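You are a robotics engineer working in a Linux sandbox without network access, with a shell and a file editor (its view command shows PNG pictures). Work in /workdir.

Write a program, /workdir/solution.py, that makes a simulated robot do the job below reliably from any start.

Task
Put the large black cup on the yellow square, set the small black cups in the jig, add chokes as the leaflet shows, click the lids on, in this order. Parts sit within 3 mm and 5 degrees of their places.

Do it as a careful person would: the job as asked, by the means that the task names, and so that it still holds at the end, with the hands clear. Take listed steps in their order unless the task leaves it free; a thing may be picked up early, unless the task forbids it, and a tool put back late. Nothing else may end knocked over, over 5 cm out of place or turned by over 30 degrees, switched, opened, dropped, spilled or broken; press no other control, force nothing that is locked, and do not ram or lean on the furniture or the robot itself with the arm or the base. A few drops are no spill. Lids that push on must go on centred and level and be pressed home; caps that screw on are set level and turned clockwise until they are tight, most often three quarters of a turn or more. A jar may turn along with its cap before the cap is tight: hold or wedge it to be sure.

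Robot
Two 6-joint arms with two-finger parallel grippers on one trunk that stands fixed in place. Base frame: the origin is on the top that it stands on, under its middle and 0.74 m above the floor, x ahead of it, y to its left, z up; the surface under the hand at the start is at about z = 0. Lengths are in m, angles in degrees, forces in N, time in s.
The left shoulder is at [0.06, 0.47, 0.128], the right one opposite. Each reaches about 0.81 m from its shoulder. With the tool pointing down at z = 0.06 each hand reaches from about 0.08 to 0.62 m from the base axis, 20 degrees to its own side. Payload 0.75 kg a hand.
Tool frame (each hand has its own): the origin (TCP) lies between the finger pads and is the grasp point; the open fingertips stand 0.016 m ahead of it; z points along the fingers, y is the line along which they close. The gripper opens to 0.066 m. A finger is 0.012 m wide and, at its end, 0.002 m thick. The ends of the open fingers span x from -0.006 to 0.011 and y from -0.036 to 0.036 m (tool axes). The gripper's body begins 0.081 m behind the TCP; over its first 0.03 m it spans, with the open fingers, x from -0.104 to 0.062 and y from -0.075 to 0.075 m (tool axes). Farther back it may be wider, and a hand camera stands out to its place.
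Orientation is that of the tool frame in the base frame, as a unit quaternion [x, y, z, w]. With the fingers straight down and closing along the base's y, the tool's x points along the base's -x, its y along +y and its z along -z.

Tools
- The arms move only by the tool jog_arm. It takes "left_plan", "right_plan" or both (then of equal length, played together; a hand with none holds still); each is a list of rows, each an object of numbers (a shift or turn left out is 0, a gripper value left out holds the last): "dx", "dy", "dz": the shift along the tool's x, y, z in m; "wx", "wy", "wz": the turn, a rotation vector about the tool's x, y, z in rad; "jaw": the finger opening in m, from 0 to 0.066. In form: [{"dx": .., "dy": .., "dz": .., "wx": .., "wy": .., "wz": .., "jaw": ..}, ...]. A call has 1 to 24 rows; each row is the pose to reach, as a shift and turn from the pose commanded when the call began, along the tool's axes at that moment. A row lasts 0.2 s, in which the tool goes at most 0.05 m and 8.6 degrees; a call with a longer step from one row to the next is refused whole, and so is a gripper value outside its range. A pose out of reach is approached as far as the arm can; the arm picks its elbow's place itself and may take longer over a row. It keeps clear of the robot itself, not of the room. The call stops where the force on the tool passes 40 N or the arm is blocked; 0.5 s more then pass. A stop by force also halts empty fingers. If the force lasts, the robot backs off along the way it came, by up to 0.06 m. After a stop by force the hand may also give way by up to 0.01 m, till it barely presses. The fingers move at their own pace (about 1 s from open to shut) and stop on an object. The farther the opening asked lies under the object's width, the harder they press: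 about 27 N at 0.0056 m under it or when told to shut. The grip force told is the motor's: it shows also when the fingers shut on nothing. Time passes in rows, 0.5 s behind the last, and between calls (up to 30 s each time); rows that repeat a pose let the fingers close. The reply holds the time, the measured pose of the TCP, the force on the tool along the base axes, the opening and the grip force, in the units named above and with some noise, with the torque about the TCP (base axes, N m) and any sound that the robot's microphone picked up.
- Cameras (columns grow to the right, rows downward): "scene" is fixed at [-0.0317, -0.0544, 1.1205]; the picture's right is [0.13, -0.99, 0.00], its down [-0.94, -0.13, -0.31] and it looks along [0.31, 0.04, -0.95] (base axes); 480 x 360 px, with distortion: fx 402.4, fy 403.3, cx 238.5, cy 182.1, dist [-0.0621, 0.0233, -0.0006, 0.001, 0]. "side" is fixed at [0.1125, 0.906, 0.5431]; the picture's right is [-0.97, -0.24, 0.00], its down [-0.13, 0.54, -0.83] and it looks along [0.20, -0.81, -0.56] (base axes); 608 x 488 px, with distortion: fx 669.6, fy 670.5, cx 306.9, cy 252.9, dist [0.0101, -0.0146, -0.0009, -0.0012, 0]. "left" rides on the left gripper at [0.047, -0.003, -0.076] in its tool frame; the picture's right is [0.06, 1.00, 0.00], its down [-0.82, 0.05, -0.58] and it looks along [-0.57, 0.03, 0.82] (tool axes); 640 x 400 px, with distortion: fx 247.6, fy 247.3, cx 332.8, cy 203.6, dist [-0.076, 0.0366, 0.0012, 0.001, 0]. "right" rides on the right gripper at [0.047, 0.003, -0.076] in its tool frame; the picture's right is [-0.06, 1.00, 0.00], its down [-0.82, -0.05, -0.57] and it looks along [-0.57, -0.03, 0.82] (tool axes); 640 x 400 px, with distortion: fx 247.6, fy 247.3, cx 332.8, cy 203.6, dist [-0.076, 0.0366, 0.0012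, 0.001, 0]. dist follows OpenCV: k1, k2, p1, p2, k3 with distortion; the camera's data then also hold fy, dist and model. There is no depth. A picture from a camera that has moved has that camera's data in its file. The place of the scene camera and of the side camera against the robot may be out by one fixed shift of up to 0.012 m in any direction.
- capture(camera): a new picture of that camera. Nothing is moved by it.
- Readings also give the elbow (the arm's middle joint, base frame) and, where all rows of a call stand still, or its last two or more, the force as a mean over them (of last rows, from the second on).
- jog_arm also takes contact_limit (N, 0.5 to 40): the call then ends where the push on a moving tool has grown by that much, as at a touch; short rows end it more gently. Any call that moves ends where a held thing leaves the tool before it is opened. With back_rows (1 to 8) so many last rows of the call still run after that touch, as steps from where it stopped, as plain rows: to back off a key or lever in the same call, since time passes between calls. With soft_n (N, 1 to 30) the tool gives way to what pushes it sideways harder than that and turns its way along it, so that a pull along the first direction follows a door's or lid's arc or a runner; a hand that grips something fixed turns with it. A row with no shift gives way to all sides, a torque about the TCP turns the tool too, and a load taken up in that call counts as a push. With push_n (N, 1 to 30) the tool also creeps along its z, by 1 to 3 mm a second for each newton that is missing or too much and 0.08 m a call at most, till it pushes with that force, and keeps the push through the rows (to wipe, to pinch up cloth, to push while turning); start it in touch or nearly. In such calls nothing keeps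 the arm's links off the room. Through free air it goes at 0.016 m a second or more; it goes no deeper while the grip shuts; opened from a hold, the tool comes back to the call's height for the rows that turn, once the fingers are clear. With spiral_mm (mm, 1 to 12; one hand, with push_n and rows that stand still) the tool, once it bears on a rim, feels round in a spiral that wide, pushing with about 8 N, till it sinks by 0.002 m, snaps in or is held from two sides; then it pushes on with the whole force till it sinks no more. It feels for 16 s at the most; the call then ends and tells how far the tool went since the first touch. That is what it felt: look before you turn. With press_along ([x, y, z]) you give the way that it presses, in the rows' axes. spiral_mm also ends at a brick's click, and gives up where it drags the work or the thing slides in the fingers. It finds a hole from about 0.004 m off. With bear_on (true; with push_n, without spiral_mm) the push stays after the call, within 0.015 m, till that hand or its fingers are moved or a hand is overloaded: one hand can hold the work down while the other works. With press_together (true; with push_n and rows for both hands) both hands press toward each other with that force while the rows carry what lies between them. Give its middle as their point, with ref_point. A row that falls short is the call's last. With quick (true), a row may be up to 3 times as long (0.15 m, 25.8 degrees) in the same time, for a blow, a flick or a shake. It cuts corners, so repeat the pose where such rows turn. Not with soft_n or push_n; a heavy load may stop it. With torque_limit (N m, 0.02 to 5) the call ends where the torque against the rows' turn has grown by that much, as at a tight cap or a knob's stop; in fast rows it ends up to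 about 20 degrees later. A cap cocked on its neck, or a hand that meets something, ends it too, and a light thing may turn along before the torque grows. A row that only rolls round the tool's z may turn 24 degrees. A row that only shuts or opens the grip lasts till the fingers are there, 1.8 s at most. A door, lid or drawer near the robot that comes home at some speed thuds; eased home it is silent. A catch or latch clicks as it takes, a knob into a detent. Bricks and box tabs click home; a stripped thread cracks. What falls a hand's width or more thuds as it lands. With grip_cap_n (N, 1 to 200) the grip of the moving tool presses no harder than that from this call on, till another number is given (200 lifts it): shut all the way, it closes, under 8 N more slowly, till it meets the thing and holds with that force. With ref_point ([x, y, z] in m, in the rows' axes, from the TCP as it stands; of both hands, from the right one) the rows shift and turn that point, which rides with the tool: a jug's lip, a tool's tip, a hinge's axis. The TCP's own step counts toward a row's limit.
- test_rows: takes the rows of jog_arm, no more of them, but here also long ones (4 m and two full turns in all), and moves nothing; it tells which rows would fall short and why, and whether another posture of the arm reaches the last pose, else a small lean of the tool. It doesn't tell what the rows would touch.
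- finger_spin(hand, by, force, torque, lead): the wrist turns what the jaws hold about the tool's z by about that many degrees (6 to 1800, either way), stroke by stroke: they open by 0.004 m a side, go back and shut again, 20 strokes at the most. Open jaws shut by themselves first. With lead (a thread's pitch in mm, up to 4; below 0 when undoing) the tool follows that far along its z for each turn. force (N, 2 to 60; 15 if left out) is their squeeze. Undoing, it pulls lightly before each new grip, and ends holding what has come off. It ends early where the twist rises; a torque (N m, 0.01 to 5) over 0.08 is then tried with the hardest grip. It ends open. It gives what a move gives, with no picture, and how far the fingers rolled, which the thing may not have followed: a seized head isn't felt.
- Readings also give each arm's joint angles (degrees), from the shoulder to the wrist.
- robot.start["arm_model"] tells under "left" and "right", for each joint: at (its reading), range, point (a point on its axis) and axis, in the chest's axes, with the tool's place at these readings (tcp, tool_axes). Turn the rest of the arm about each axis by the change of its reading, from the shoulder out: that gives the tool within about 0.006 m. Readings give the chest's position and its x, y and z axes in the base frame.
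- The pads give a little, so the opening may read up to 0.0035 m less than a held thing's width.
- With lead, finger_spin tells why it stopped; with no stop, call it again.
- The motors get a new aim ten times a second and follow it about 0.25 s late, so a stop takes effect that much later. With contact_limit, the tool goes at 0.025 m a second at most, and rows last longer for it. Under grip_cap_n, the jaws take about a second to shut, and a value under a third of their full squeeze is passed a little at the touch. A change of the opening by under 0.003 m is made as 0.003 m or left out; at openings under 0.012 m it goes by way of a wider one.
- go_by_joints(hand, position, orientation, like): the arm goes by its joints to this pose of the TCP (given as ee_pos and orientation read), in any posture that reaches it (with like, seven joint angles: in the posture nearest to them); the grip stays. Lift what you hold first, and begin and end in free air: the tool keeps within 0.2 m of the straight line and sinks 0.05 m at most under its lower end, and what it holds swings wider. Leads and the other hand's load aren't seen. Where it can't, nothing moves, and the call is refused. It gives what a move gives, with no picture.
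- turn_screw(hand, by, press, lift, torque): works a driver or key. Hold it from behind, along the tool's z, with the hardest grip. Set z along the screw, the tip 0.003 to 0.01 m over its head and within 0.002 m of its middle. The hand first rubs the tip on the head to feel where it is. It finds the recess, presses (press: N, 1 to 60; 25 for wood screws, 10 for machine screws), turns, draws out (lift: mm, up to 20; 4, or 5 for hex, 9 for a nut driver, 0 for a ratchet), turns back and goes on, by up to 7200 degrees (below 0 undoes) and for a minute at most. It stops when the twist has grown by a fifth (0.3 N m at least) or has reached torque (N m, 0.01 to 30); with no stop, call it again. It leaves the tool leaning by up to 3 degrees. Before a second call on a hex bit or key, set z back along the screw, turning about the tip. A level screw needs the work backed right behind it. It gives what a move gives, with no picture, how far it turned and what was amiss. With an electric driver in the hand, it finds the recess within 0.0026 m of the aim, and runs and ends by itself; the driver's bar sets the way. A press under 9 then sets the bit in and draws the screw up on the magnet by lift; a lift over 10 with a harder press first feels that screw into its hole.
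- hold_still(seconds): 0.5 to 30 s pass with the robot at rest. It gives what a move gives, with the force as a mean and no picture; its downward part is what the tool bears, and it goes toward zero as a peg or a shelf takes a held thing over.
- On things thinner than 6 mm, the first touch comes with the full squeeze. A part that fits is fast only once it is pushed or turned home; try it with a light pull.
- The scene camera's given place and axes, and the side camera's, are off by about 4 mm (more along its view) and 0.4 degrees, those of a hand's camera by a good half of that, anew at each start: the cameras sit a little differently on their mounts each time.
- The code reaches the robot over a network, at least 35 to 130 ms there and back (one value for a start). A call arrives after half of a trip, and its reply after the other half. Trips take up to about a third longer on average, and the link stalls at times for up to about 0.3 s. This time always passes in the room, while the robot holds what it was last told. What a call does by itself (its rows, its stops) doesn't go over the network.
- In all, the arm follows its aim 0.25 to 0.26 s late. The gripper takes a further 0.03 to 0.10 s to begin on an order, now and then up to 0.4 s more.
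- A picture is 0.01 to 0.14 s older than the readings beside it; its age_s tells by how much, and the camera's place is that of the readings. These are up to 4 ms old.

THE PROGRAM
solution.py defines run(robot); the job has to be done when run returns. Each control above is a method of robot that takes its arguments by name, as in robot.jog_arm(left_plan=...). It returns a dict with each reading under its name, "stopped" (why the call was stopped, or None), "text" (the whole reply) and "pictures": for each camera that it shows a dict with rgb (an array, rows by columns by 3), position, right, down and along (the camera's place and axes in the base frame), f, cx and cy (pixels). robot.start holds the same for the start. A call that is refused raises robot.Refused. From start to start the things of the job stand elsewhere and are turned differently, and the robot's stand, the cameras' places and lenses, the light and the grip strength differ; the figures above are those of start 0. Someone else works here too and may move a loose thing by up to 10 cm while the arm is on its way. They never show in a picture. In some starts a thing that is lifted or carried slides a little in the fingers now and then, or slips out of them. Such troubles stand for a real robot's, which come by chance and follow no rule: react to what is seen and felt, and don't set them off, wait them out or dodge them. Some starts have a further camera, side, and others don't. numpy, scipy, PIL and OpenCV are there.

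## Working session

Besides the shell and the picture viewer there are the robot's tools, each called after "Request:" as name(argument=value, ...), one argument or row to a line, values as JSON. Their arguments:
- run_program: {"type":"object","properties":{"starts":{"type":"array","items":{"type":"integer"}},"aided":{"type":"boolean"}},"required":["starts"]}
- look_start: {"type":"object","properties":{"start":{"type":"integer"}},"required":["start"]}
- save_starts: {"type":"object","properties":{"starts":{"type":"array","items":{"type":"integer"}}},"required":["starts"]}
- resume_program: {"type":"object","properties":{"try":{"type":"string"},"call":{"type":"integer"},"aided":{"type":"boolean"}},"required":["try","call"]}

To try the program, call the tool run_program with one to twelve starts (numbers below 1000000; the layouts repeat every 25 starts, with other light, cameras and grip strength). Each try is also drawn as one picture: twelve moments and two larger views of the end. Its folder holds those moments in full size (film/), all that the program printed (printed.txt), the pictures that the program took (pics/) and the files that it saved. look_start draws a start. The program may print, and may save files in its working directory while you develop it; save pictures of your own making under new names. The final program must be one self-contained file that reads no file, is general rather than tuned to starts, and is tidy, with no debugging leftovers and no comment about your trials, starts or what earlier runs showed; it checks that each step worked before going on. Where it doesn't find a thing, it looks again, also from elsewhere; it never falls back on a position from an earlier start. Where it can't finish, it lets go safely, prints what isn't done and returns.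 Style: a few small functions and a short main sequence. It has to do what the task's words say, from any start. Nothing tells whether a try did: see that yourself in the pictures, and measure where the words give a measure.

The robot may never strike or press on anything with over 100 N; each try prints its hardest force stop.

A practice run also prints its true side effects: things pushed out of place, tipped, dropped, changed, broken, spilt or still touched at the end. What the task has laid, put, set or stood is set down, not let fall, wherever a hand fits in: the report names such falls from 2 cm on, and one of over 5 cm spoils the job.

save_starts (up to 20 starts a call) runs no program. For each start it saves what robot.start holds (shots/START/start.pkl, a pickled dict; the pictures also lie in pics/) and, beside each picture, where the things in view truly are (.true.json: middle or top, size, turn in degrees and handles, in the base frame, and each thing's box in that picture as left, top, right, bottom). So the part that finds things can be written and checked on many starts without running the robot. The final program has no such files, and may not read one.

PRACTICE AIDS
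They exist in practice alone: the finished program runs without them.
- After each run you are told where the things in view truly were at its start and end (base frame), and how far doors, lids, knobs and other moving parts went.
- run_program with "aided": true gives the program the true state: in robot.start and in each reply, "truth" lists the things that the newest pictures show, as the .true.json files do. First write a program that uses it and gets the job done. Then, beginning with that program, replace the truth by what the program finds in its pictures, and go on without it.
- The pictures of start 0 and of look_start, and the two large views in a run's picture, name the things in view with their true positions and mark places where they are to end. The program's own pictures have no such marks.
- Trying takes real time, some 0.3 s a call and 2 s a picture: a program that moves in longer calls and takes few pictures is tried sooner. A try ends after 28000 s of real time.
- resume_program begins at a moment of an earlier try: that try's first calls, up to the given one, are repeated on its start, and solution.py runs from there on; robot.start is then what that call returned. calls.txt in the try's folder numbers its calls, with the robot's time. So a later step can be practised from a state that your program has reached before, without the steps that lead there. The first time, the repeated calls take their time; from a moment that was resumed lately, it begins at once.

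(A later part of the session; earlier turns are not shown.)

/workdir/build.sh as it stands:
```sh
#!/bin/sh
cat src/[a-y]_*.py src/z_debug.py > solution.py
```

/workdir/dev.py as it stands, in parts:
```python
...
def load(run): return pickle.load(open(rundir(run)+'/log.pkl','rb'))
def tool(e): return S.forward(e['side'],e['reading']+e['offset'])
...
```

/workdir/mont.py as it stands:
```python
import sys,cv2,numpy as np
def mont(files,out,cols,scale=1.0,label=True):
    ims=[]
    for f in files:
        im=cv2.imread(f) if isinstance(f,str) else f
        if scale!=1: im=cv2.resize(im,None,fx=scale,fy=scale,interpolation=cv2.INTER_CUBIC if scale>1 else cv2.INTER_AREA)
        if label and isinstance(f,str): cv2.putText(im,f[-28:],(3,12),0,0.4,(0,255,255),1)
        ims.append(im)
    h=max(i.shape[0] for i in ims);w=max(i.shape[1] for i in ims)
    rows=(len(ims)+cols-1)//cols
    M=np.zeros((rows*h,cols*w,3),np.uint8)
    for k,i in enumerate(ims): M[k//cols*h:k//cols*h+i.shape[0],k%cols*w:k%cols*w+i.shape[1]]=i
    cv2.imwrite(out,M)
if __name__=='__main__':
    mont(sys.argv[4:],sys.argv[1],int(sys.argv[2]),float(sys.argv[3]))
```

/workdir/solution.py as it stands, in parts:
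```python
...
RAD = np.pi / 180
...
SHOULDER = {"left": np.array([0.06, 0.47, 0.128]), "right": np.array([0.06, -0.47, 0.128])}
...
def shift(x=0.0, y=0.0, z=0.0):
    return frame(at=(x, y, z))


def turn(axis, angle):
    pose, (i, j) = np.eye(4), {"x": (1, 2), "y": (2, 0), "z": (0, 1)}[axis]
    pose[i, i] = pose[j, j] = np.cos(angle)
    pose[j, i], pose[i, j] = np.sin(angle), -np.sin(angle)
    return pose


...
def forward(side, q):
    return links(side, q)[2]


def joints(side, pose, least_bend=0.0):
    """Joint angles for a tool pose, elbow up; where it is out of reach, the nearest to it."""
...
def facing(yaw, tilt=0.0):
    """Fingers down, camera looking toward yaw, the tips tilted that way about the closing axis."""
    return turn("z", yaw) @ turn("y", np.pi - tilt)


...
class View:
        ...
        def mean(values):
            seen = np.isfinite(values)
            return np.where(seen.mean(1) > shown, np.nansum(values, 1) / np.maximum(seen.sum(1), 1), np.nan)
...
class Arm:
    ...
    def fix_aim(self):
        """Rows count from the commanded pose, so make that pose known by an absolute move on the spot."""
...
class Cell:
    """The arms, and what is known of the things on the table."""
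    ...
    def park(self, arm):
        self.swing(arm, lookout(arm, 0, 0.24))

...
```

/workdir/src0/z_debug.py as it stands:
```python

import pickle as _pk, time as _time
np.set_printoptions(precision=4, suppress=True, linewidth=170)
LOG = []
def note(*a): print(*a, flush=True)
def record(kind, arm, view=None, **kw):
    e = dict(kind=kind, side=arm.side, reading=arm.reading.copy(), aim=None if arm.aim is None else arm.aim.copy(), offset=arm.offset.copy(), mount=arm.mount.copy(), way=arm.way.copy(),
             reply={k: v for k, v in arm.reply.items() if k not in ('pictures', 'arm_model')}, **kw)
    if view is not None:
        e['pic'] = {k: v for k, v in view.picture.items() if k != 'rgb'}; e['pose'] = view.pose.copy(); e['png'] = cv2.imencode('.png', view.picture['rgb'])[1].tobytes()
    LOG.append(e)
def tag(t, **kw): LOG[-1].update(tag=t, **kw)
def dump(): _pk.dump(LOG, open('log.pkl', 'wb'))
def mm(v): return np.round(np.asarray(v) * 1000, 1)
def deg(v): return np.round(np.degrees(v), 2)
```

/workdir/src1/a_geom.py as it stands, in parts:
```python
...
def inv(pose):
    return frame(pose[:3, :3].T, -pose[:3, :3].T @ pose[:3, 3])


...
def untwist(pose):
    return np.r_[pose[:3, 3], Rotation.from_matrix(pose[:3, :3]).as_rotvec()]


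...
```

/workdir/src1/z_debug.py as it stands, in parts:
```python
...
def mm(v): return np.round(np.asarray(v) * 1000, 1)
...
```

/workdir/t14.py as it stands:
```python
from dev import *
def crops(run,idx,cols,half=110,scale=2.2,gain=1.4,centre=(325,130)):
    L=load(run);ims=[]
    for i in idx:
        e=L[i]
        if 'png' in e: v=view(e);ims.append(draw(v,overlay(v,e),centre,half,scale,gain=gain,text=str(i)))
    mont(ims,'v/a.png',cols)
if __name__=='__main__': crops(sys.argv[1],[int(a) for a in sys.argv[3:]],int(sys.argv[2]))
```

```bash
cd /workdir && for s in 3 4 6; do echo == $s; grep -E "TROUBLE|SLID|  down|seated|large cup off|snap" runs/014_start$s/notes.txt | grep -v heard | sed -E 's/ +/ /g; s/\| vs truth/|/' | cut -c1-130; done
```

```text
== 3
[40] large cup off [-243.1 -222.1]
[40] TROUBLE the large cup is out of reach
[44] large cup off [-242.9 -222.2]
[70] large cup off [ 0.6 10.4]
[94] large cup off [-2.1 -0.9]
[118] large cup off [ 2.5 -1.8]
[143] large cup off [-2.7 -0.7]
[169] large cup off [-1.7 0.1]
[197] down [-0.2 0.3 -0.9] [0.2 0. ]
[201] seated small cup [344.3 56.6 7.1] 0.95 [-0.2 -0.3 -1.3] [-0. 0.] | [ 3.3 1.6 -0.9] tilt 0
[225] down [-0.4 0.1 -1. ] [ 0.4 -0.1]
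[229] seated small cup [253.8 56.5 6.8] 0.96 [-0.7 -0.1 -1.5] [-0.1 0. ] | [ 3.8 1.6 -1.2] tilt 0
[253] down [-0.2 -0.3 -0.3] [ 0. -0.1]
[257] seated small cup [343.9 146.4 6.8] 0.95 [-0.5 -0.2 -1. ] [-0.1 0.2] | [ 4. 1.4 -1.2] tilt 0
[281] down [-0.5 -0.4 -0.4] [0.2 0. ]
[285] seated small cup [253.9 146.5 6.4] 0.95 [-0.5 -0.2 -1.1] [-0. 0.1] | [ 2.8 1.6 -1.6] tilt 0
[313] down [-0.3 -1.2 0.6] [0.2 0.1]
[317] seated green choke [254.2 57.2 8.5] 0.70 [-0.1 0.3 -3.6] [ 0.1 -0. ] | [ 3.2 1.2 -3.5] tilt 0
[343] grip blue choke [344.6 54.3 27.8] 0.80 kept 0.50 SLID [ 2.7 -0.7 -3. ] [-0.6 -2.6] | [ 5.3 -0.3 -5.2] tilt 0
[343] down [ 1.8 -1.8 -1.4] [-0.5 -2.7]
[347] seated blue choke [344.7 56.2 10. ] 0.67 [ 0.6 -0.7 -2.4] [-0.1 -0.3] | [ 3.7 1.2 -2. ] tilt 0
[377] down [ 1.4 -1.1 1.4] [0.4 0.5]
[381] seated yellow choke [257.7 144.7 4.4] 0.75 [ 3.4 -2. -7.1] [-0.6 -0.8] | [ 4.6 -0.2 -7.6] tilt 0
[407] grip red choke [345.8 143.9 28. ] 0.77 kept 0.57 SLID [ 3. -0.8 -3.3] [-0.7 -2.9] | [ 5.4 -0.7 -4. ] tilt 0
[407] down [ 3. -1.6 -0.8] [-0.6 -3. ]
[411] seated red choke [345.9 144.2 4.2] 0.73 [ 1.4 -2.5 -7.8] [-0.5 -0.7] | [ 5.7 -0.7 -7.8] tilt 0
[436] down [-0.8 -0.7 0.4] [0.1 0.2]
[445] press 30 [ 0.6 1.8 -1.1] None snap
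[449] seated lid [253.6 147.9 38.8] 0.99 [-0.7 1.1 0.8] [-0.2 -0.5] | [2.5 1.9 0.3] tilt 0
[461] grip lid [341.5 148.4 71.9] 0.81 kept 0.03 SLID [ 0.2 0.1 -2.1] [-1.5 -0.6] | [2.2 2.5 1.4] tilt 0
[473] down [-0.4 0.1 0.8] [-0.7 -0.2]
[478] press 18 [-0.3 1.9 -1.2] None snap
[482] seated lid [343.8 147.6 38.9] 0.98 [-0.6 0.7 0.5] [-0. -0.9] | [2.6 2.7 0.4] tilt 0
[496] grip lid [255.1 57.8 80.7] 0.87 kept 0.55 SLID [-0.6 -0.2 1.7] [ 2.4 -0.6] | [2.9 1.3 1.2] tilt 1
[508] down [0.8 1.3 1.3] [0. 0.3]
[513] press 18 [-0.8 -1.8 -2.1] None snap
[517] seated lid [254.4 57.2 39. ] 0.94 [0. 0.4 0.4] [ 1.6 -0. ] | [2.4 1.9 0.5] tilt 0
[543] down [ 0.5 -2. 2.3] [-0.1 -0.1]
[556] down [ 0.2 -1.3 0.5] [ 0.1 -0.1]
[561] press 18 [-1.3 -2.5 -1.5] None snap
[565] seated lid [343.7 56.7 38.8] 0.90 [-0.4 -0.3 0.6] [ 1.8 -0.1] | [2.7 1.3 0.2] tilt 0
== 4
[44] large cup off [-110.2 -248.2]
[71] large cup off [0.7 0.4]
[99] down [-0.3 -0.3 -0.7] [0.6 0.1]
[103] seated small cup [341.2 -45.7 7.7] 0.93 [-0.5 -0.4 -1. ] [-0.3 0.3] | [ 0.4 -0.7 -0.3] tilt 0
[130] down [ 0.5 0.3 -0.6] [0.2 0.6]
[134] seated small cup [252. -46.7 8.2] 0.95 [ 0.4 -0.4 -0.8] [-0.2 0. ] | [ 0. -1.6 0.2] tilt 0
[158] down [ 1.5 -1.6 10.2] [-0. -0.7]
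[174] down [ 0.7 -0.8 9. ] [-0.2 -0.1]
[175] TROUBLE the small cup does not go into the red nest
[216] down [ 2. -0.2 9.7] [ 0.1 -0.6]
[229] down [ 2.2 -0.1 10.3] [ 0. -0.9]
[230] TROUBLE the small cup does not go into the red nest
[269] down [ 1.2 -1.1 9.6] [-0.7 -0.5]
[282] down [ 1.6 -1.3 10.2] [-0.6 -0.3]
[283] TROUBLE the small cup does not go into the red nest
[325] down [ 0.6 -0.4 -0.5] [-0. 0.3]
[329] seated small cup [341.8 43.6 7.7] 0.95 [ 0.4 -0.4 -0.7] [-0.3 0. ] | [ 0.8 -1.3 -0.3] tilt 0
[356] down [ 0.2 -0.8 -0.6] [0.2 0.3]
[360] seated small cup [251.8 43. 7.7] 0.99 [ 0.5 -0.6 -0.7] [-0.2 0.1] | [-0.2 -1.9 -0.3] tilt 0
[391] down [3.3 1. 1.8] [ 0.1 -0.2]
[395] seated green choke [251.4 -46.3 7.6] 0.64 [-0.3 0. -5.3] [-0.3 0.4] | [ 1.5 -3.2 -4.4] tilt 0
[426] down [ 2.5 -0.5 0.8] [ 0.2 -0.5]
[430] seated blue choke [342.1 -47.3 10.3] 0.52 [ 0.2 -1.4 -2.6] [-0.2 0.1] | [ 1.1 -1.3 -1.7] tilt 0
[458] down [2.4 0.3 2. ] [ 0.2 -0.1]
[462] seated yellow choke [250.4 42.4 6.9] 0.67 [-0.8 -1.4 -5.2] [-0.4 0.8] | [ 0.6 -2.5 -5.1] tilt 0
[490] down [ 0.6 -1.9 0.8] [-0.1 0.3]
[494] seated red choke [342.1 44.1 6.6] 0.81 [ 0.8 -0.1 -5.9] [-0. -0.3] | [ 1.1 -1.9 -5.4] tilt 0
[521] down [-0.5 0. 2.4] [ 0.4 -0.5]
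[536] down [-1. -0.5 -0.1] [0.3 0.1]
[543] press 24 [ 1.5 -0.7 -1.8] None snap
[547] seated lid [340.7 43.8 38.8] 0.74 [-0.3 -0.6 0.7] [ 1.3 -0.3] | [-0.4 -1.4 0.3] tilt 0
[572] down [-1.1 0.2 0.2] [ 0.4 -0.3]
[578] press 21 [ 1.9 -0.3 -1.7] None snap
[582] seated lid [250.2 43.5 39.8] 0.78 [-1.1 -0.3 1.3] [2.7 0.8] | [ 0.4 -2. 1.3] tilt 0
[591] TROUBLE the fingers missed the lid
[608] TROUBLE the fingers missed the lid
[624] TROUBLE the fingers missed the lid
[635] TROUBLE the fingers missed the lid
[646] TROUBLE the fingers missed the lid
[660] TROUBLE the fingers missed the lid
[665] TROUBLE the lid is not where it was
[669] TROUBLE the lid is not where it was
== 6
[36] large cup off [ -69.7 -277.6]
[62] large cup off [-4.4 -1.6]
[88] large cup off [-0.7 -1.5]
[114] down [ 0. 0. -0.5] [0.6 0.1]
[118] seated small cup [ 338.7 -145.5 7.9] 0.89 [ 0.1 -0.4 -0.9] [-0.1 0.2] | [-2.2 -0.5 -0.1] tilt 0
[143] down [-0.1 -0.6 -0.6] [-0. 0.1]
[147] seated small cup [ 248.5 -145.6 7.9] 0.93 [-0.4 -0.5 -0.6] [-0.2 0.3] | [-2.4 -0.5 -0.1] tilt 0
[174] down [ 1.2 -0.6 8.2] [-0.6 -0.6]
[190] down [ 0.8 -0.2 -0.7] [-0. -0.5]
[194] seated small cup [339.3 -55.4 7.2] 0.92 [ 0.5 -0. -1.2] [-0.1 -0. ] | [-1.7 -0.3 -0.8] tilt 0
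[223] down [ 0.9 0.3 -0.4] [-0.1 0.1]
[227] seated small cup [249.6 -55.7 6.8] 0.98 [ 0.5 -0.3 -1.4] [-0.3 0.2] | [-1.4 -0.6 -1.2] tilt 0
[256] down [ 0.1 -1.8 -0.1] [-0. 0.2]
[260] seated blue choke [ 341. -143.4 7.6] 0.61 [ 2.2 1.9 -5.2] [0.1 0.2] | [-0.9 0.6 -4.4] tilt 0
[292] down [ 1.9 -0.8 2.9] [-0.5 -0.2]
[296] seated green choke [ 249. -146. 9.7] 0.53 [-0.2 -0.5 -2.7] [ 0.2 -0.2] | [-2. -2.1 -2.3] tilt 0
[325] down [ 0.1 -0.8 -0.8] [ 0.2 -0. ]
[329] seated red choke [339.6 -54.2 7.6] 0.61 [ 0.8 1.1 -5. ] [-0.2 0.2] | [-0.4 1.8 -4.4] tilt 0
[358] down [1.2 0.9 2.1] [ 0. -0.]
[362] seated yellow choke [248.2 -57.4 6.8] 0.66 [-1. -2. -5.3] [-0.4 0. ] | [-0.8 -2.3 -5.2] tilt 0
[387] down [-0.6 -0.6 0. ] [-0. -0.4]
[393] press 21 [-0.1 1.3 -1.6] None snap
[397] seated lid [248.1 -55.8 39.9] 0.92 [-1. -0.8 1.1] [1.2 1. ] | [-2.7 -0. 1.4] tilt 0
[419] down [-0.5 -1. 0.8] [ 0.3 -0. ]
[425] press 21 [ 0.7 1.6 -2.3] None snap
[429] seated lid [338.6 -54.9 39.7] 0.96 [-0.2 0.2 0.9] [0.8 0.2] | [-2.4 -0.1 1.2] tilt 0
[450] down [ 0.4 -0.4 0.3] [ 0.1 -0.5]
[455] press 18 [ 0. 0.6 -1.5] None snap
[459] seated lid [ 248.1 -145.8 39.3] 0.95 [-0.8 -0.5 0.8] [1.5 0.6] | [-2.8 -0.1 0.8] tilt 0
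[483] down [-0.7 0.8 -0.2] [-0.2 0.1]
[489] press 21 [ 0.9 0.9 -1.4] None snap
[493] seated lid [ 337.9 -145.9 38.9] 0.95 [-0.7 -0.4 0.2] [0.7 0.3] | [-3. -0.1 0.4] tilt 0
```

```bash
cd /workdir && sed -n '/^\[582\] *seated/,/^\[62[0-9]\]/p' runs/014_start4/notes.txt | sed -E 's/ +/ /g' | cut -c1-150; sed -n '/^\[134\] MOVE/,/^\[175\]/p' runs/014_start4/notes.txt | sed -E 's/ +/ /g' | cut -c1-150; python dev.py runs/014_start4 3 0.8 584-591 600-608
```

```text
[582] seated lid [250.2 43.5 39.8] 0.78 [-1.1 -0.3 1.3] [2.7 0.8] | vs truth [ 0.4 -2. 1.3] tilt 0
[582] MOVE lid blue right cost 0.0 tilt 0 [ 37. -15. 146. 0. 50. -29.] [56. 46. 57. -0. 76. -0.]
[585] locate lid [ 181.2 -382.3 0.7] 0.93 | vs truth [ 3.2 -1.4 0.2] tilt 0
[587] locate lid [ 181.3 -382.7 1.2] 0.73 | vs truth [ 3.3 -1.7 0.7] tilt 0
[589] locate lid [ 181.2 -382.4 0.9] 0.74 | vs truth [ 3.2 -1.4 0.4] tilt 0
[590] pre [ 5.2 2.9 -15. ]
[591] TROUBLE the fingers missed the lid
[598] noticed lid 0.98 1.0 [ 176.1 -385.7]
[598] MOVE lid blue right cost 0.0 tilt 0 [ 37. -15. 146. 0. 50. -29.] [56. 46. 57. -0. 76. -0.]
[602] locate lid [ 181.1 -382.4 0.6] 0.96 | vs truth [ 3.1 -1.5 0.1] tilt 0
[604] locate lid [ 181. -382.8 2.1] 0.89 | vs truth [ 3. -1.9 1.6] tilt 0
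[606] locate lid [ 181.1 -383.2 2.6] 0.83 | vs truth [ 3. -2.2 2.1] tilt 0
[607] pre [ 7.2 5.2 -33.8]
[608] TROUBLE the fingers missed the lid
[615] noticed lid 0.96 1.0 [ 176.1 -385.5]
[615] MOVE lid blue right cost 0.0 tilt 0 [ 35. -15. 146. -0. 50. 29.] [56. 46. 57. -0. 76. -0.]
[618] locate lid [ 181.2 -382.1 -0.2] 1.00 | vs truth [ 3.2 -1.2 -0.7] tilt 0
[620] locate lid [ 181.3 -382. 0.1] 1.00 | vs truth [ 3.3 -1. -0.4] tilt 0
[134] MOVE small cup red left cost 0.0 tilt 0 [-50. 21. 105. 0. 54. 0.] [-56. 48. 59. -0. 73. 0.]
[136] locate small cup [285.3 203.9 -1.1] 0.99 | vs truth [ 0.3 -1.1 -1.1] tilt 0
[138] locate small cup [285.2 203.6 -0.5] 0.96 | vs truth [ 0.2 -1.4 -0.5] tilt 0
[140] locate small cup [285.5 203.6 -0.8] 0.99 | vs truth [ 0.5 -1.4 -0.8] tilt 0
[140] pre [0.1 0.1 1.1]
[142] first small cup [284.7 202.9 -0.8] 0.95 [-0.8 -0.9 0.2] | vs truth [-0.3 -1.1 -0.8] tilt 0
[145] grip small cup [342. 42.7 51.3] 0.90 kept 0.90 [ 0.1 -0.2 -0.2] [-0.3 -0.2] | vs truth [-0.1 -1.2 0.3] tilt 0
[145] jig 112 [ 0.2 -0.2 0.1]
[145] line up [ 0.6 -1.5 42.9]
[147] grip small cup [340.9 41.9 31.5] 0.93 kept 0.93 [ 0.2 -0.2 -0.2] [-0.3 -0.3] | vs truth [ 0.6 -0.7 0.5] tilt 1
[147] jig 102 [ 0.2 -0.1 0.2]
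[147] line up [-0.5 -2.3 22.9]
[149] step 17.3 [ 1.5 -1.9 18.5]
[150] step 14.3 [-1. 2. 11.8]
[151] step 14.3 [-0.4 1. 12.1]
[152] step 14.3 [ 0.9 -0.6 13.8]
[153] step 14.3 [ 0.6 -0.3 14. ]
[154] step 11.3 [-0.6 -0.8 13. ]
[155] step 8.8 [-0.1 -1.5 11.9]
[156] step 6.3 [ 0.4 -0.8 10.8]
[157] step 3.8 [ 0.4 -0.7 10.6]
[158] grip small cup [342.7 42.5 18.7] 0.98 kept 0.98 [ 0.2 -0.3 -0.2] [-0.5 -0.3] | vs truth [ 0.5 -0.5 -0.3] tilt 1
[158] down [ 1.5 -1.6 10.2] [-0. -0.7]
[161] grip small cup [341. 42.8 48.1] 0.88 kept 0.88 [ 0.2 -0.3 -0.3] [-0.5 -0.3] | vs truth [-0.1 -0.2 0.1] tilt 0
[161] jig 110 [ 0.2 -0. 0.2]
[161] line up [-0.5 -1.5 39.6]
[163] grip small cup [341. 43.5 28.5] 0.97 kept 0.95 [ 0.3 -0.4 -0.3] [-0.5 -0.4] | vs truth [ 0.9 -1.2 0.5] tilt 1
[163] jig 107 [ 0.2 -0.4 0.2]
[163] line up [-0.5 -0.5 20. ]
[165] step 17.3 [ 0.6 -1.1 19.5]
[166] step 14.3 [ 0.7 -1.8 17.3]
[167] step 14.3 [ 0.7 -0.1 15.1]
[168] step 14.3 [-0.8 0.3 13. ]
[169] step 14.3 [-0.1 0.9 13.2]
[170] step 11.3 [ 0.8 -0.2 11.6]
[171] step 8.8 [-0. 0.3 9.6]
[172] step 6.3 [-0.1 0.3 9.5]
[173] step 3.8 [0. 0.3 9.4]
[174] grip small cup [342.1 43.1 17.5] 0.97 kept 0.95 [ 0.2 -0.3 -0.2] [-0.5 -0.3] | vs truth [ 0. -0.9 -0.5] tilt 0
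[174] down [ 0.7 -0.8 9. ] [-0.2 -0.1]
[175] TROUBLE the small cup does not go into the red nest
```

View /workdir/v/a.png

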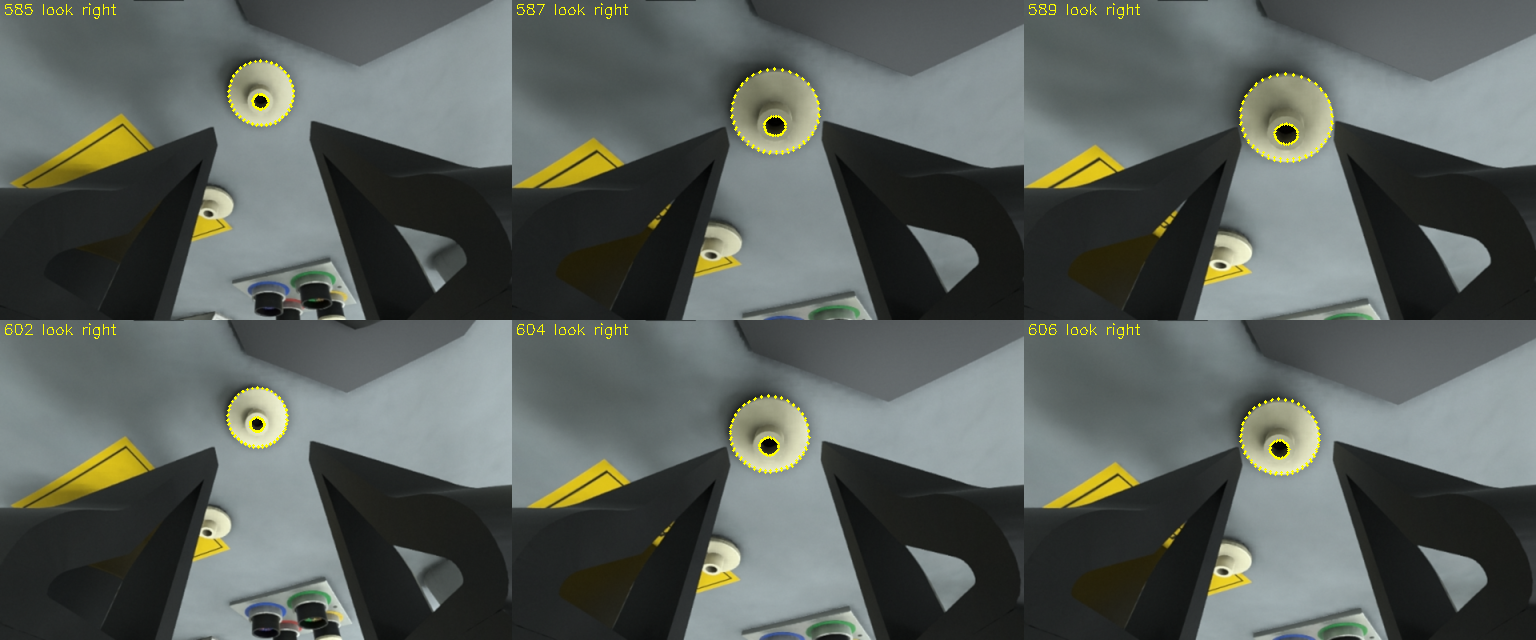

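```bash
cd /workdir && python - <<'EOF'
from dev import *
for r in ('runs/014_start3','runs/014_start4','runs/014_start6'):
    L=load(r);D={}
    for a,b in zip(L,L[1:]):
        if a['kind']=='jog' and b['kind']=='look' and a['side']==b['side'] and (a['offset']==b['offset']).all():
            d=S.untwist(S.inv(tool(a))@tool(b));D.setdefault(a['side'],[]).append(np.r_[d[:3]*1000,np.degrees(d[3:])])
    for k,v in D.items(): print(r,k,len(v),'med',np.round(np.median(v,0),2),'sd',np.round(np.std(v,0),2))
L=load('runs/014_start4')
for i in range(163,176):
    e=L[i];print(i,e['kind'],np.round(np.degrees(e['reading']),2),np.round(np.degrees(e['aim']-e['reading']),2),S.mm(tool(e)[:3,3]),e['reply']['left_ee_pos'],e['reply']['left_orientation'])
print(L[158]['pic']); print(L[590]['reply'])
EOF
python t14.py runs/014_start4 4 147 158 174 216 229 269 282 325
```

```text
runs/014_start3 left 87 med [ 0.57 -0.57  0.01 -0.06  0.1   0.03] sd [0.54 0.35 0.27 0.06 0.06 0.05]
runs/014_start3 right 52 med [-0.45  0.02  0.06  0.1   0.07  0.02] sd [0.43 0.25 0.21 0.06 0.05 0.05]
runs/014_start4 left 99 med [-1.23  0.29  0.24  0.   -0.06  0.03] sd [0.67 0.25 0.15 0.06 0.06 0.05]
runs/014_start4 right 61 med [ 0.68  0.8  -0.14 -0.11 -0.03  0.11] sd [0.49 0.48 0.25 0.08 0.04 0.05]
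runs/014_start6 left 39 med [-0.    1.12  0.16 -0.04  0.04 -0.04] sd [0.37 0.46 0.18 0.04 0.05 0.05]
runs/014_start6 right 83 med [ 1.08  0.   -0.05  0.01  0.06 -0.08] sd [0.55 0.27 0.21 0.05 0.05 0.04]
163 look [-56.67  46.41  58.54   0.16  74.11   0.77] [ 0.33 -2.24  0.36 -0.04 -0.29 -0.15] [343.9  41.7  64.3] [0.3421, 0.0413, 0.0619] [0.48, 0.877, -0.002, 0.008]
164 jog [-56.72  46.15  58.9    0.02  74.18   0.66] [ 0.11 -0.97 -1.14  0.06 -0.01  0.15] [342.2  42.6  64.8] [0.3415, 0.0412, 0.0622] [0.48, 0.877, -0.003, 0.006]
165 jog [-56.7   46.3   58.85   0.36  73.48   0.69] [ 0.08 -0.39 -1.08  0.09  0.1   0.11] [344.7  41.2  63.8] [0.344, 0.0398, 0.0612] [0.481, 0.877, -0.003, 0.012]
166 jog [-56.7   46.65  58.67   0.3   73.41   0.7 ] [ 0.09 -0.26 -0.9   0.14  0.17  0.1 ] [344.9  40.5  61.6] [0.3442, 0.0391, 0.059] [0.481, 0.877, -0.003, 0.011]
167 jog [-56.71  46.91  58.64   0.55  73.7    0.78] [ 0.1  -0.32 -0.87 -0.1   0.2   0.03] [344.9  41.9  59.4] [0.3442, 0.0405, 0.0568] [0.482, 0.876, 0.001, 0.008]
168 jog [-56.68  47.1   58.72   0.22  73.77   0.74] [ 0.07 -0.47 -0.95 -0.01  0.13  0.06] [343.7  42.1  57.2] [0.343, 0.0408, 0.0546] [0.481, 0.877, 0.0, 0.004]
169 jog [-56.7   47.07  58.72   0.49  73.81   0.81] [ 0.08 -1.92 -0.95 -0.11 -0.12 -0.01] [344.3  42.7  57.5] [0.3436, 0.0413, 0.0549] [0.482, 0.876, 0.002, 0.005]
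170 jog [-56.71  47.38  58.49   0.55  73.63   0.78] [ 0.09 -0.52 -0.72 -0.3  -0.15  0.02] [345.1  41.6  55.9] [0.3444, 0.0402, 0.0533] [0.482, 0.876, 0.002, 0.006]
171 jog [-56.7   47.7   58.33   0.43  73.93   0.83] [ 0.08 -0.44 -0.56 -0.15 -0.45 -0.02] [344.5  41.9  53.8] [0.3438, 0.0406, 0.0512] [0.482, 0.876, 0.003, 0.002]
172 jog [-56.66  47.67  58.4    0.32  73.83   0.74] [ 0.04 -0.03 -0.64 -0.05 -0.19  0.06] [344.5  41.9  53.7] [0.3438, 0.0406, 0.0511] [0.481, 0.877, 0.002, 0.002]
173 jog [-56.72  47.64  58.48   0.48  73.74   0.79] [ 0.1   0.23 -0.71 -0.21 -0.32  0.01] [344.5  41.9  53.6] [0.3438, 0.0406, 0.051] [0.482, 0.876, 0.003, 0.003]
174 look [-56.69  47.94  58.01   0.36  73.91   0.8 ] [ 0.07 -0.07 -0.24 -0.08 -0.49 -0.  ] [345.1  40.8  53.2] [0.3438, 0.0406, 0.051] [0.482, 0.876, 0.003, 0.003]
175 jog [-56.68  46.95  56.31   0.16  76.69   0.77] [ 0.06 -1.83 -1.45  0.12  0.05  0.03] [344.4  40.8  70.8] [0.3437, 0.0394, 0.0682] [0.481, 0.877, 0.001, 0.001]
{'position': array([0.3147, 0.0768, 0.1249]), 'right': array([0.8153, 0.579 , 0.013 ]), 'down': array([ 0.4656, -0.6686,  0.5799]), 'along': array([ 0.3443, -0.4667, -0.8146]), 'f': 247.6, 'cx': 332.8, 'cy': 203.6, 'fy': 247.3, 'dist': array([-0.076 ,  0.0366,  0.0012,  0.001 ,  0.    ]), 'model': 'radial', 'age_s': 0.047}
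{'stopped': None, 'clock': 755.0, 'left_ee_pos': [0.2977, 0.4731, 0.2506], 'left_orientation': [0.006, 0.994, 0.005, 0.105], 'left_wrist_force': [0.3, 0.1, 0.3], 'left_torque': [-0.02, 0.0, 0.05], 'left_width': 0.0563, 'left_grasp_force': 0.1, 'left_joint angles': [-0.3, -30.8, 0.0, 115.2, -0.5, 83.6, -1.0], 'left_elbow': [-0.0428, 0.47, 0.416], 'right_ee_pos': [0.1748, -0.3846, 0.0451], 'right_orientation': [-0.533, 0.846, 0.002, -0.027], 'right_wrist_force': [0.8, 1.2, -0.8], 'right_torque': [-0.03, -0.05, 0.02], 'right_width': 0.0456, 'right_grasp_force': 0.1, 'right_joint angles': [36.0, -28.2, 0.0, 154.1, 0.5, 57.2, -28.8], 'right_elbow': [-0.0121, -0.5218, 0.4211], 'right hand out of reach, approached as far as the arm can': "row 2 (row 2: the arm would meet the robot's body; short by 0.006 m and 0.0 degrees)", "right joints allow a turn about the tool's z of": [50.0, 0.0], 'chest position': [0.0, 0.0002, 0.1281], 'chest axes': [[1.0, 0.0, 0.0], [0.0, 1.0, 0.0], [0.0, 0.0, 1.0]]}
```

View /workdir/v/a.png

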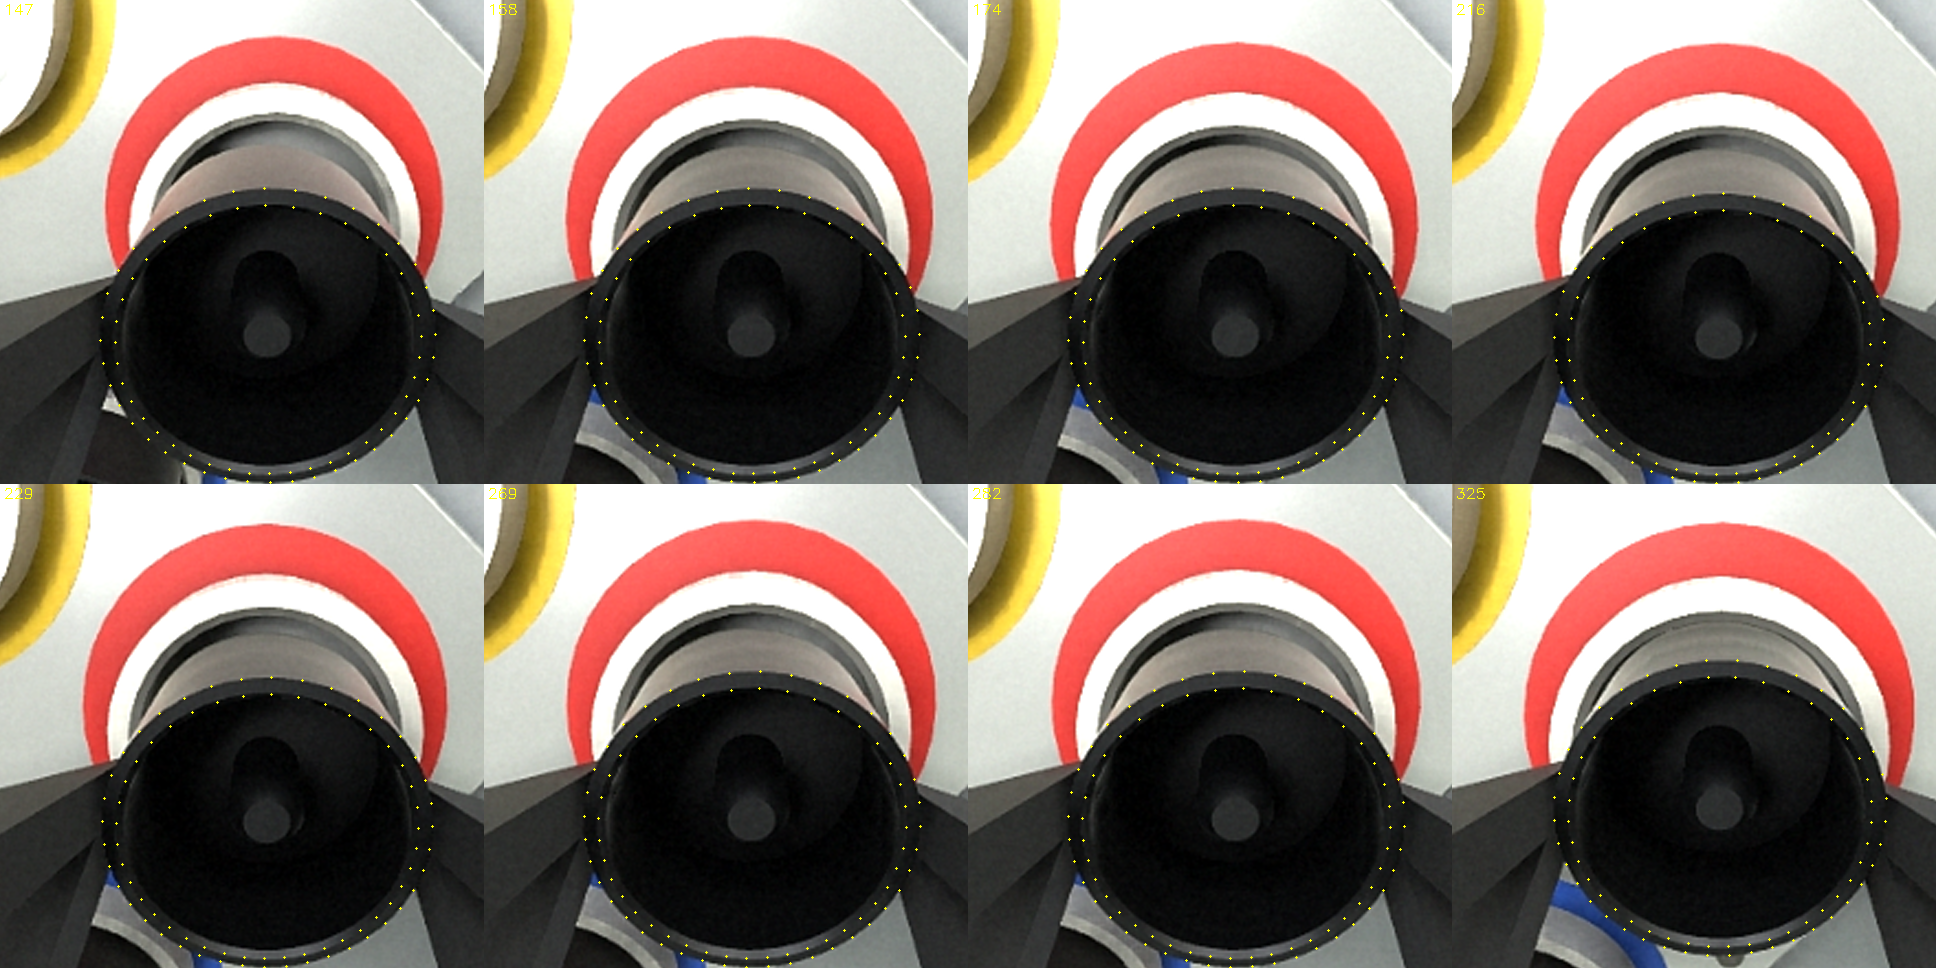

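```bash
cd /workdir && python - <<'EOF'
from dev import *
for r in ('runs/014_start3','runs/014_start4','runs/014_start6'):
    L=load(r);D={};n=0
    for i,a in enumerate(L):
        if a['kind']=='jog':
            j=np.array(a['reply'][a['side']+'_joint angles'])[[0,1,3,4,5,6]]
            D.setdefault(a['side'],[]).append(np.r_[j,np.degrees(a['reading']),a['reply'][a['side']+'_ee_pos']])
            k=[k for k in a['reply'] if 'reach' in k]
            if k and n<4: n+=1;print(r,i,np.degrees(a['aim']).round(),a['reply'][k[0]])
    for k,v in D.items():
        v=np.array(v);sg=np.sign((v[:,:6]*v[:,6:12]).sum(0));d=v[:,:6]*sg-v[:,6:12]
        p=np.array([S.forward(k,np.radians(x[:6]*sg))[:3,3]-x[12:] for x in v])*1000
        print(r,k,sg,'mean',d.mean(0).round(2),'sd',d.std(0).round(2),'tcp',p.mean(0).round(2),p.std(0).round(2))
print(sorted({k for e in L for k in e['reply']}))
st=pickle.load(open('shots/4/start.pkl','rb'));print(st['arm_model']['right'])
EOF
cat > probe.py <<'EOF'
def run(robot):
    cell = Cell(robot)
    arm = cell.arms[1]
    arm.fix_aim(); cell.park(arm)
    back = inv(forward(arm.side, arm.aim))
    first = True
    for ang in (0, 60, 100):
      for tilt in (0, 20):
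        for spin in (0, 45, 90, 135):
          for z in (0.028,):
            out = []
            for r in (0.12, 0.14, 0.16, 0.18, 0.2, 0.22):
                pose = shift(*SHOULDER[arm.side][:2]) @ turn("z", ang*RAD) @ shift(r, 0, z) @ facing(spin*RAD, tilt*RAD)
                rows = [dict(zip(("dx", "dy", "dz", "wx", "wy", "wz"), untwist(back @ shift(z=h) @ pose).tolist())) for h in (0.15, 0)]
                t = robot.test_rows(right_plan=rows)
                if first: print(t); first = False
                txt = t["text"]
                out.append(f"{r}:{'body' if 'body' in txt else 'X' if 'short' in txt and 'by' in txt else 'ok'}({joints(arm.side, pose)[2]/RAD:.0f})")
            print(ang, tilt, spin, z, *out)
    print(t)
EOF
cat src/[a-y]_*.py src/z_debug.py probe.py > solution.py
```

```text
runs/014_start3 left [-1.  1.  1. -1.  1. -1.] mean [  0.   -11.2   11.21  -0.01   0.03   0.06] sd [0.04 0.05 0.07 0.07 0.07 0.09] tcp [-31.42  38.19  19.21] [11.52 19.14 16.41]
runs/014_start3 right [1. 1. 1. 1. 1. 1.] mean [  0.   -11.21  11.21   0.     0.04  -0.05] sd [0.04 0.05 0.08 0.06 0.08 0.07] tcp [-34.18 -32.15  26.88] [15.54  9.83 17.84]
runs/014_start4 588 [ 36. -14. 144.   1.  51. -29.] row 2 (row 2: the arm would meet the robot's body; short by 0.01 m and 0.0 degrees)
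runs/014_start4 590 [ 36. -13. 145.   0.  50. -28.] row 2 (row 2: the arm would meet the robot's body; short by 0.006 m and 0.0 degrees)
runs/014_start4 605 [ 36. -13. 146.   0.  49. -28.] row 1 (row 1: the arm would meet the robot's body; short by 0.007 m and 1.0 degrees)
runs/014_start4 607 [ 36. -13. 147.   0.  49. -29.] row 1 (row 1: the arm would meet the robot's body; short by 0.026 m and 2.0 degrees)
runs/014_start4 left [-1.  1.  1. -1.  1. -1.] mean [  0.   -11.21  11.22  -0.01   0.03   0.05] sd [0.04 0.05 0.07 0.06 0.08 0.07] tcp [-22.83  39.63  29.28] [13.99 13.37 16.12]
runs/014_start4 right [1. 1. 1. 1. 1. 1.] mean [ -0.   -11.21  11.22  -0.01   0.04  -0.04] sd [0.05 0.05 0.07 0.06 0.08 0.08] tcp [-32.18 -34.84  10.15] [13.56 10.71 30.56]
runs/014_start6 left [-1.  1.  1. -1.  1. -1.] mean [ -0.01 -11.19  11.19   0.     0.05   0.03] sd [0.04 0.06 0.1  0.06 0.1  0.07] tcp [-22.82  34.69  32.43] [13.93 10.18 22.48]
runs/014_start6 right [1. 1. 1. 1. 1. 1.] mean [ -0.   -11.21  11.22   0.     0.03  -0.05] sd [0.04 0.05 0.06 0.06 0.07 0.08] tcp [-33.73 -37.46  17.33] [14.94 14.52 17.62]
['chest axes', 'chest position', 'clock', 'heard', "left joints allow a turn about the tool's z of", 'left_ee_pos', 'left_elbow', 'left_grasp_force', 'left_joint angles', 'left_mean force', 'left_orientation', 'left_torque', 'left_width', 'left_wrist_force', "right joints allow a turn about the tool's z of", 'right_ee_pos', 'right_elbow', 'right_grasp_force', 'right_joint angles', 'right_mean force', 'right_orientation', 'right_torque', 'right_width', 'right_wrist_force', 'stopped']
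{'at': [61.62, 23.46, 0.0, 55.32, 0.07, 102.45, 61.07], 'range': [[-175.0, 175.0], [-104.0, 70.0], [0.0, 0.0], [2.0, 178.0], [-175.0, 175.0], [-105.0, 126.0], [-175.0, 175.0]], 'point': [[0.06, -0.47, -0.048], [0.06, -0.47, 0.0], [0.06, -0.47, 0.0], [0.1427, -0.3169, 0.2515], [0.236, -0.1443, 0.2905], [0.2826, -0.058, 0.31], [0.2814, -0.0599, 0.2052]], 'axis': [[0.0, 0.0, 1.0], [-0.8798, 0.4753, 0.0], [0.0, 0.0, 0.0], [-0.8798, 0.4753, 0.0], [0.4662, 0.863, 0.1947], [-0.8799, 0.4751, 0.0011], [-0.0111, -0.0182, -0.9998]], 'slides': [False, False, False, False, False, False, False], 'tcp': [0.2804, -0.0616, 0.1103], 'tool_axes': [[-0.9999, -0.0089, 0.0105], [-0.0091, 0.9998, -0.0181], [-0.0103, -0.0182, -0.9998]]}
```

Request:
run_program(
  starts=[4],
  aided=true,
)

```text
start 4: the program ran to its end; ended at 16 s after 147 calls; force stops 0; side effects: none; picture: runs/015_start4/film.png
truly, at the start (base frame, m): large black cup middle [0.508, -0.082, 0.063], turned 27.0 degrees; yellow square top [0.396, -0.33, 0.0], turned -90.0 degrees; small black cup middle [0.285, 0.205, 0.018], turned -164.0 degrees; red choke middle [0.151, 0.251, 0.011], turned 84.0 degrees; small black cup middle [0.131, -0.044, 0.018], turned -64.0 degrees; blue choke middle [0.399, 0.388, 0.011], turned -3.0 degrees; small black cup middle [0.243, 0.287, 0.018], turned -105.0 degrees; yellow choke middle [0.457, 0.302, 0.011], turned -92.0 degrees; small black cup middle [0.255, 0.458, 0.018], turned -160.0 degrees; green choke middle [0.333, 0.528, 0.011], turned 124.0 degrees; cream lid middle [0.178, -0.381, 0.012], turned 13.0 degrees; cream lid middle [0.214, -0.211, 0.012], turned 134.0 degrees; cream lid middle [0.306, -0.19, 0.012], turned 63.0 degrees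; cream lid middle [0.291, -0.295, 0.012], turned 0.0 degrees; leaflet middle [0.605, 0.243, 0.133], turned -86.0 degrees
truly, at the end (base frame, m): large black cup middle [0.508, -0.082, 0.063], turned 27.0 degrees; yellow square top [0.396, -0.33, 0.0], turned -90.0 degrees; small black cup middle [0.285, 0.205, 0.018], turned -164.0 degrees; red choke middle [0.151, 0.251, 0.011], turned 84.0 degrees; small black cup middle [0.131, -0.044, 0.018], turned -64.0 degrees; blue choke middle [0.399, 0.388, 0.011], turned -3.0 degrees; small black cup middle [0.243, 0.287, 0.018], turned -105.0 degrees; yellow choke middle [0.457, 0.302, 0.011], turned -92.0 degrees; small black cup middle [0.255, 0.458, 0.018], turned -160.0 degrees; green choke middle [0.333, 0.528, 0.011], turned 124.0 degrees; cream lid middle [0.178, -0.381, 0.012], turned 13.0 degrees; cream lid middle [0.214, -0.211, 0.012], turned 134.0 degrees; cream lid middle [0.306, -0.19, 0.012], turned 63.0 degrees; cream lid middle [0.291, -0.295, 0.012], turned 0.0 degrees; leaflet middle [0.605, 0.243, 0.133], turned -86.0 degrees; masking tape middle [0.606, -0.42, 0.013], turned -90.0 degrees
d 30.0 degrees; another posture of the arm reaches the last pose)', 'right hand would fall short': 'row 1, 2 (row 1: joint 6 at its end (1 is at the shoulder); short by 0.086 m and 30.0 degrees; another posture of the arm reaches the last pose)', 'truth': [{'name': 'large black cup', 'centre': [0.508, -0.082, 0.063], 'size': [0.13, 0.13, 0.125], 'yaw': 27.0, 'tilt': 0, 'foot_top_z': [0.0, 0.125]}, {'name': 'yellow square', 'top': [0.396, -0.33, 0.0], 'size': [0.18, 0.18], 'yaw': -90.0}, {'name': 'small black cup', 'centre': [0.285, 0.205, 0.018], 'size': [0.052, 0.052, 0.036], 'yaw': -164.0, 'tilt': 0, 'foot_top_z':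 [0.0, 0.036]}, {'name': 'red choke', 'centre': [0.151, 0.251, 0.011], 'size': [0.043, 0.043, 0.022], 'yaw': 84.0, 'tilt': 0, 'foot_top_z': [0.0, 0.022]}, {'name': 'small black cup', 'centre': [0.131, -0.044, 0.018], 'size': [0.052, 0.052, 0.036], 'yaw': -64.0, 'tilt': 0, 'foot_top_z': [0.0, 0.036]}, {'name': 'blue choke', 'centre': [0.399, 0.388, 0.011], 'size': [0.043, 0.043, 0.022], 'yaw': -3.0, 'tilt': 0, 'foot_top_z': [0.0, 0.022]}, {'name': 'small black cup', 'centre': [0.243, 0.287, 0.018], 'size': [0.052, 0.052, 0.036], 'yaw': -105.0, 'tilt': 0, 'foot_top_z': [0.0, 0.036]}, {'name': 'yellow choke', 'centre': [0.457, 0.302, 0.011], 'size': [0.043, 0.043, 0.022], 'yaw': -92.0, 'tilt': 0, 'foot_top_z': [0.0, 0.022]}, {'name': 'small black cup', 'centre': [0.255, 0.458, 0.018], 'size': [0.052, 0.052, 0.036], 'yaw': -160.0, 'tilt': 0, 'foot_top_z': [0.0, 0.036]}, {'name': 'green choke', 'centre': [0.333, 0.528, 0.011], 'size': [0.043, 0.043, 0.022], 'yaw': 124.0, 'tilt': 0, 'foot_top_z': [0.0, 0.022]}, {'name': 'cream lid', 'centre': [0.178, -0.381, 0.012], 'size': [0.052, 0.052, 0.023], 'yaw': 13.0, 'tilt': 0, 'foot_top_z': [0.0, 0.023]}, {'name': 'cream lid', 'centre': [0.214, -0.211, 0.012], 'size': [0.052, 0.052, 0.023], 'yaw': 134.0, 'tilt': 0, 'foot_top_z': [0.0, 0.023]}, {'name': 'cream lid', 'centre': [0.306, -0.19, 0.012], 'size': [0.052, 0.052, 0.023], 'yaw': 63.0, 'tilt': 0, 'foot_top_z': [0.0, 0.023]}, {'name': 'cream lid', 'centre': [0.291, -0.295, 0.012], 'size': [0.052, 0.052, 0.023], 'yaw': 0.0, 'tilt': 0, 'foot_top_z': [0.0, 0.023]}, {'name': 'leaflet', 'centre': [0.605, 0.243, 0.133], 'size': [0.42, 0.193, 0.265], 'yaw': -86.0, 'tilt': 0, 'foot_top_z': [0.0, 0.265]}, {'name': 'masking tape', 'centre': [0.606, -0.42, 0.013], 'size': [0.112, 0.112, 0.025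], 'yaw': -90.0, 'tilt': 0, 'foot_top_z': [0.0, 0.025]}], 'pictures': {}}
```

```bash
cd /workdir && ./build.sh; cut -c1-260 runs/015_start4/printed.txt | head -27
```

```text
{'stopped': None, 'text': "right hand would fall short: row 2 (row 2: the arm would meet the robot's body; short by 0.074 m and 0.0 degrees; no clear posture reaches the last pose from here)", 'right hand would fall short': "row 2 (row 2: the arm would meet th
0 0 0 0.028 0.12:body(150) 0.14:ok(147) 0.16:ok(144) 0.18:ok(140) 0.2:ok(137) 0.22:ok(133)
0 0 45 0.028 0.12:body(150) 0.14:body(147) 0.16:body(144) 0.18:ok(140) 0.2:ok(137) 0.22:ok(133)
0 0 90 0.028 0.12:body(150) 0.14:body(147) 0.16:body(144) 0.18:ok(140) 0.2:ok(137) 0.22:ok(133)
0 0 135 0.028 0.12:body(150) 0.14:body(147) 0.16:body(144) 0.18:ok(140) 0.2:ok(137) 0.22:ok(133)
0 20 0 0.028 0.12:body(161) 0.14:body(158) 0.16:body(156) 0.18:body(153) 0.2:ok(150) 0.22:ok(146)
0 20 45 0.028 0.12:body(157) 0.14:body(154) 0.16:body(151) 0.18:body(148) 0.2:ok(145) 0.22:ok(142)
0 20 90 0.028 0.12:body(149) 0.14:body(146) 0.16:body(142) 0.18:ok(139) 0.2:ok(136) 0.22:ok(132)
0 20 135 0.028 0.12:body(142) 0.14:body(139) 0.16:ok(135) 0.18:ok(131) 0.2:ok(128) 0.22:ok(124)
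60 0 0 0.028 0.12:body(150) 0.14:ok(147) 0.16:ok(144) 0.18:ok(140) 0.2:ok(137) 0.22:ok(133)
60 0 45 0.028 0.12:body(150) 0.14:body(147) 0.16:ok(144) 0.18:ok(140) 0.2:ok(137) 0.22:ok(133)
60 0 90 0.028 0.12:body(150) 0.14:body(147) 0.16:body(144) 0.18:ok(140) 0.2:ok(137) 0.22:ok(133)
60 0 135 0.028 0.12:X(150) 0.14:X(147) 0.16:X(144) 0.18:X(140) 0.2:X(137) 0.22:X(133)
60 20 0 0.028 0.12:body(161) 0.14:body(158) 0.16:body(156) 0.18:body(153) 0.2:ok(150) 0.22:ok(146)
60 20 45 0.028 0.12:body(157) 0.14:body(154) 0.16:body(151) 0.18:ok(148) 0.2:ok(145) 0.22:ok(142)
60 20 90 0.028 0.12:body(149) 0.14:body(146) 0.16:body(142) 0.18:ok(139) 0.2:ok(136) 0.22:ok(132)
60 20 135 0.028 0.12:X(142) 0.14:X(139) 0.16:X(135) 0.18:X(131) 0.2:X(128) 0.22:X(124)
100 0 0 0.028 0.12:body(150) 0.14:ok(147) 0.16:ok(144) 0.18:ok(140) 0.2:ok(137) 0.22:ok(133)
100 0 45 0.028 0.12:body(150) 0.14:body(147) 0.16:body(144) 0.18:ok(140) 0.2:ok(137) 0.22:ok(133)
100 0 90 0.028 0.12:X(150) 0.14:X(147) 0.16:X(144) 0.18:X(140) 0.2:X(137) 0.22:X(133)
100 0 135 0.028 0.12:X(150) 0.14:X(147) 0.16:X(144) 0.18:X(140) 0.2:X(137) 0.22:X(133)
100 20 0 0.028 0.12:body(161) 0.14:body(158) 0.16:body(156) 0.18:body(153) 0.2:ok(150) 0.22:ok(146)
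100 20 45 0.028 0.12:body(157) 0.14:body(154) 0.16:body(151) 0.18:body(148) 0.2:ok(145) 0.22:ok(142)
100 20 90 0.028 0.12:X(149) 0.14:X(146) 0.16:X(142) 0.18:X(139) 0.2:X(136) 0.22:X(132)
100 20 135 0.028 0.12:X(142) 0.14:X(139) 0.16:X(135) 0.18:X(131) 0.2:X(128) 0.22:X(124)
{'stopped': None, 'text': 'right hand would fall short: row 1, 2 (row 1: joint 6 at its end (1 is at the shoulder); short by 0.086 m and 30.0 degrees; another posture of the arm reaches the last pose)', 'right hand would fall short': 'row 1, 2 (row 1: joint 6 
```

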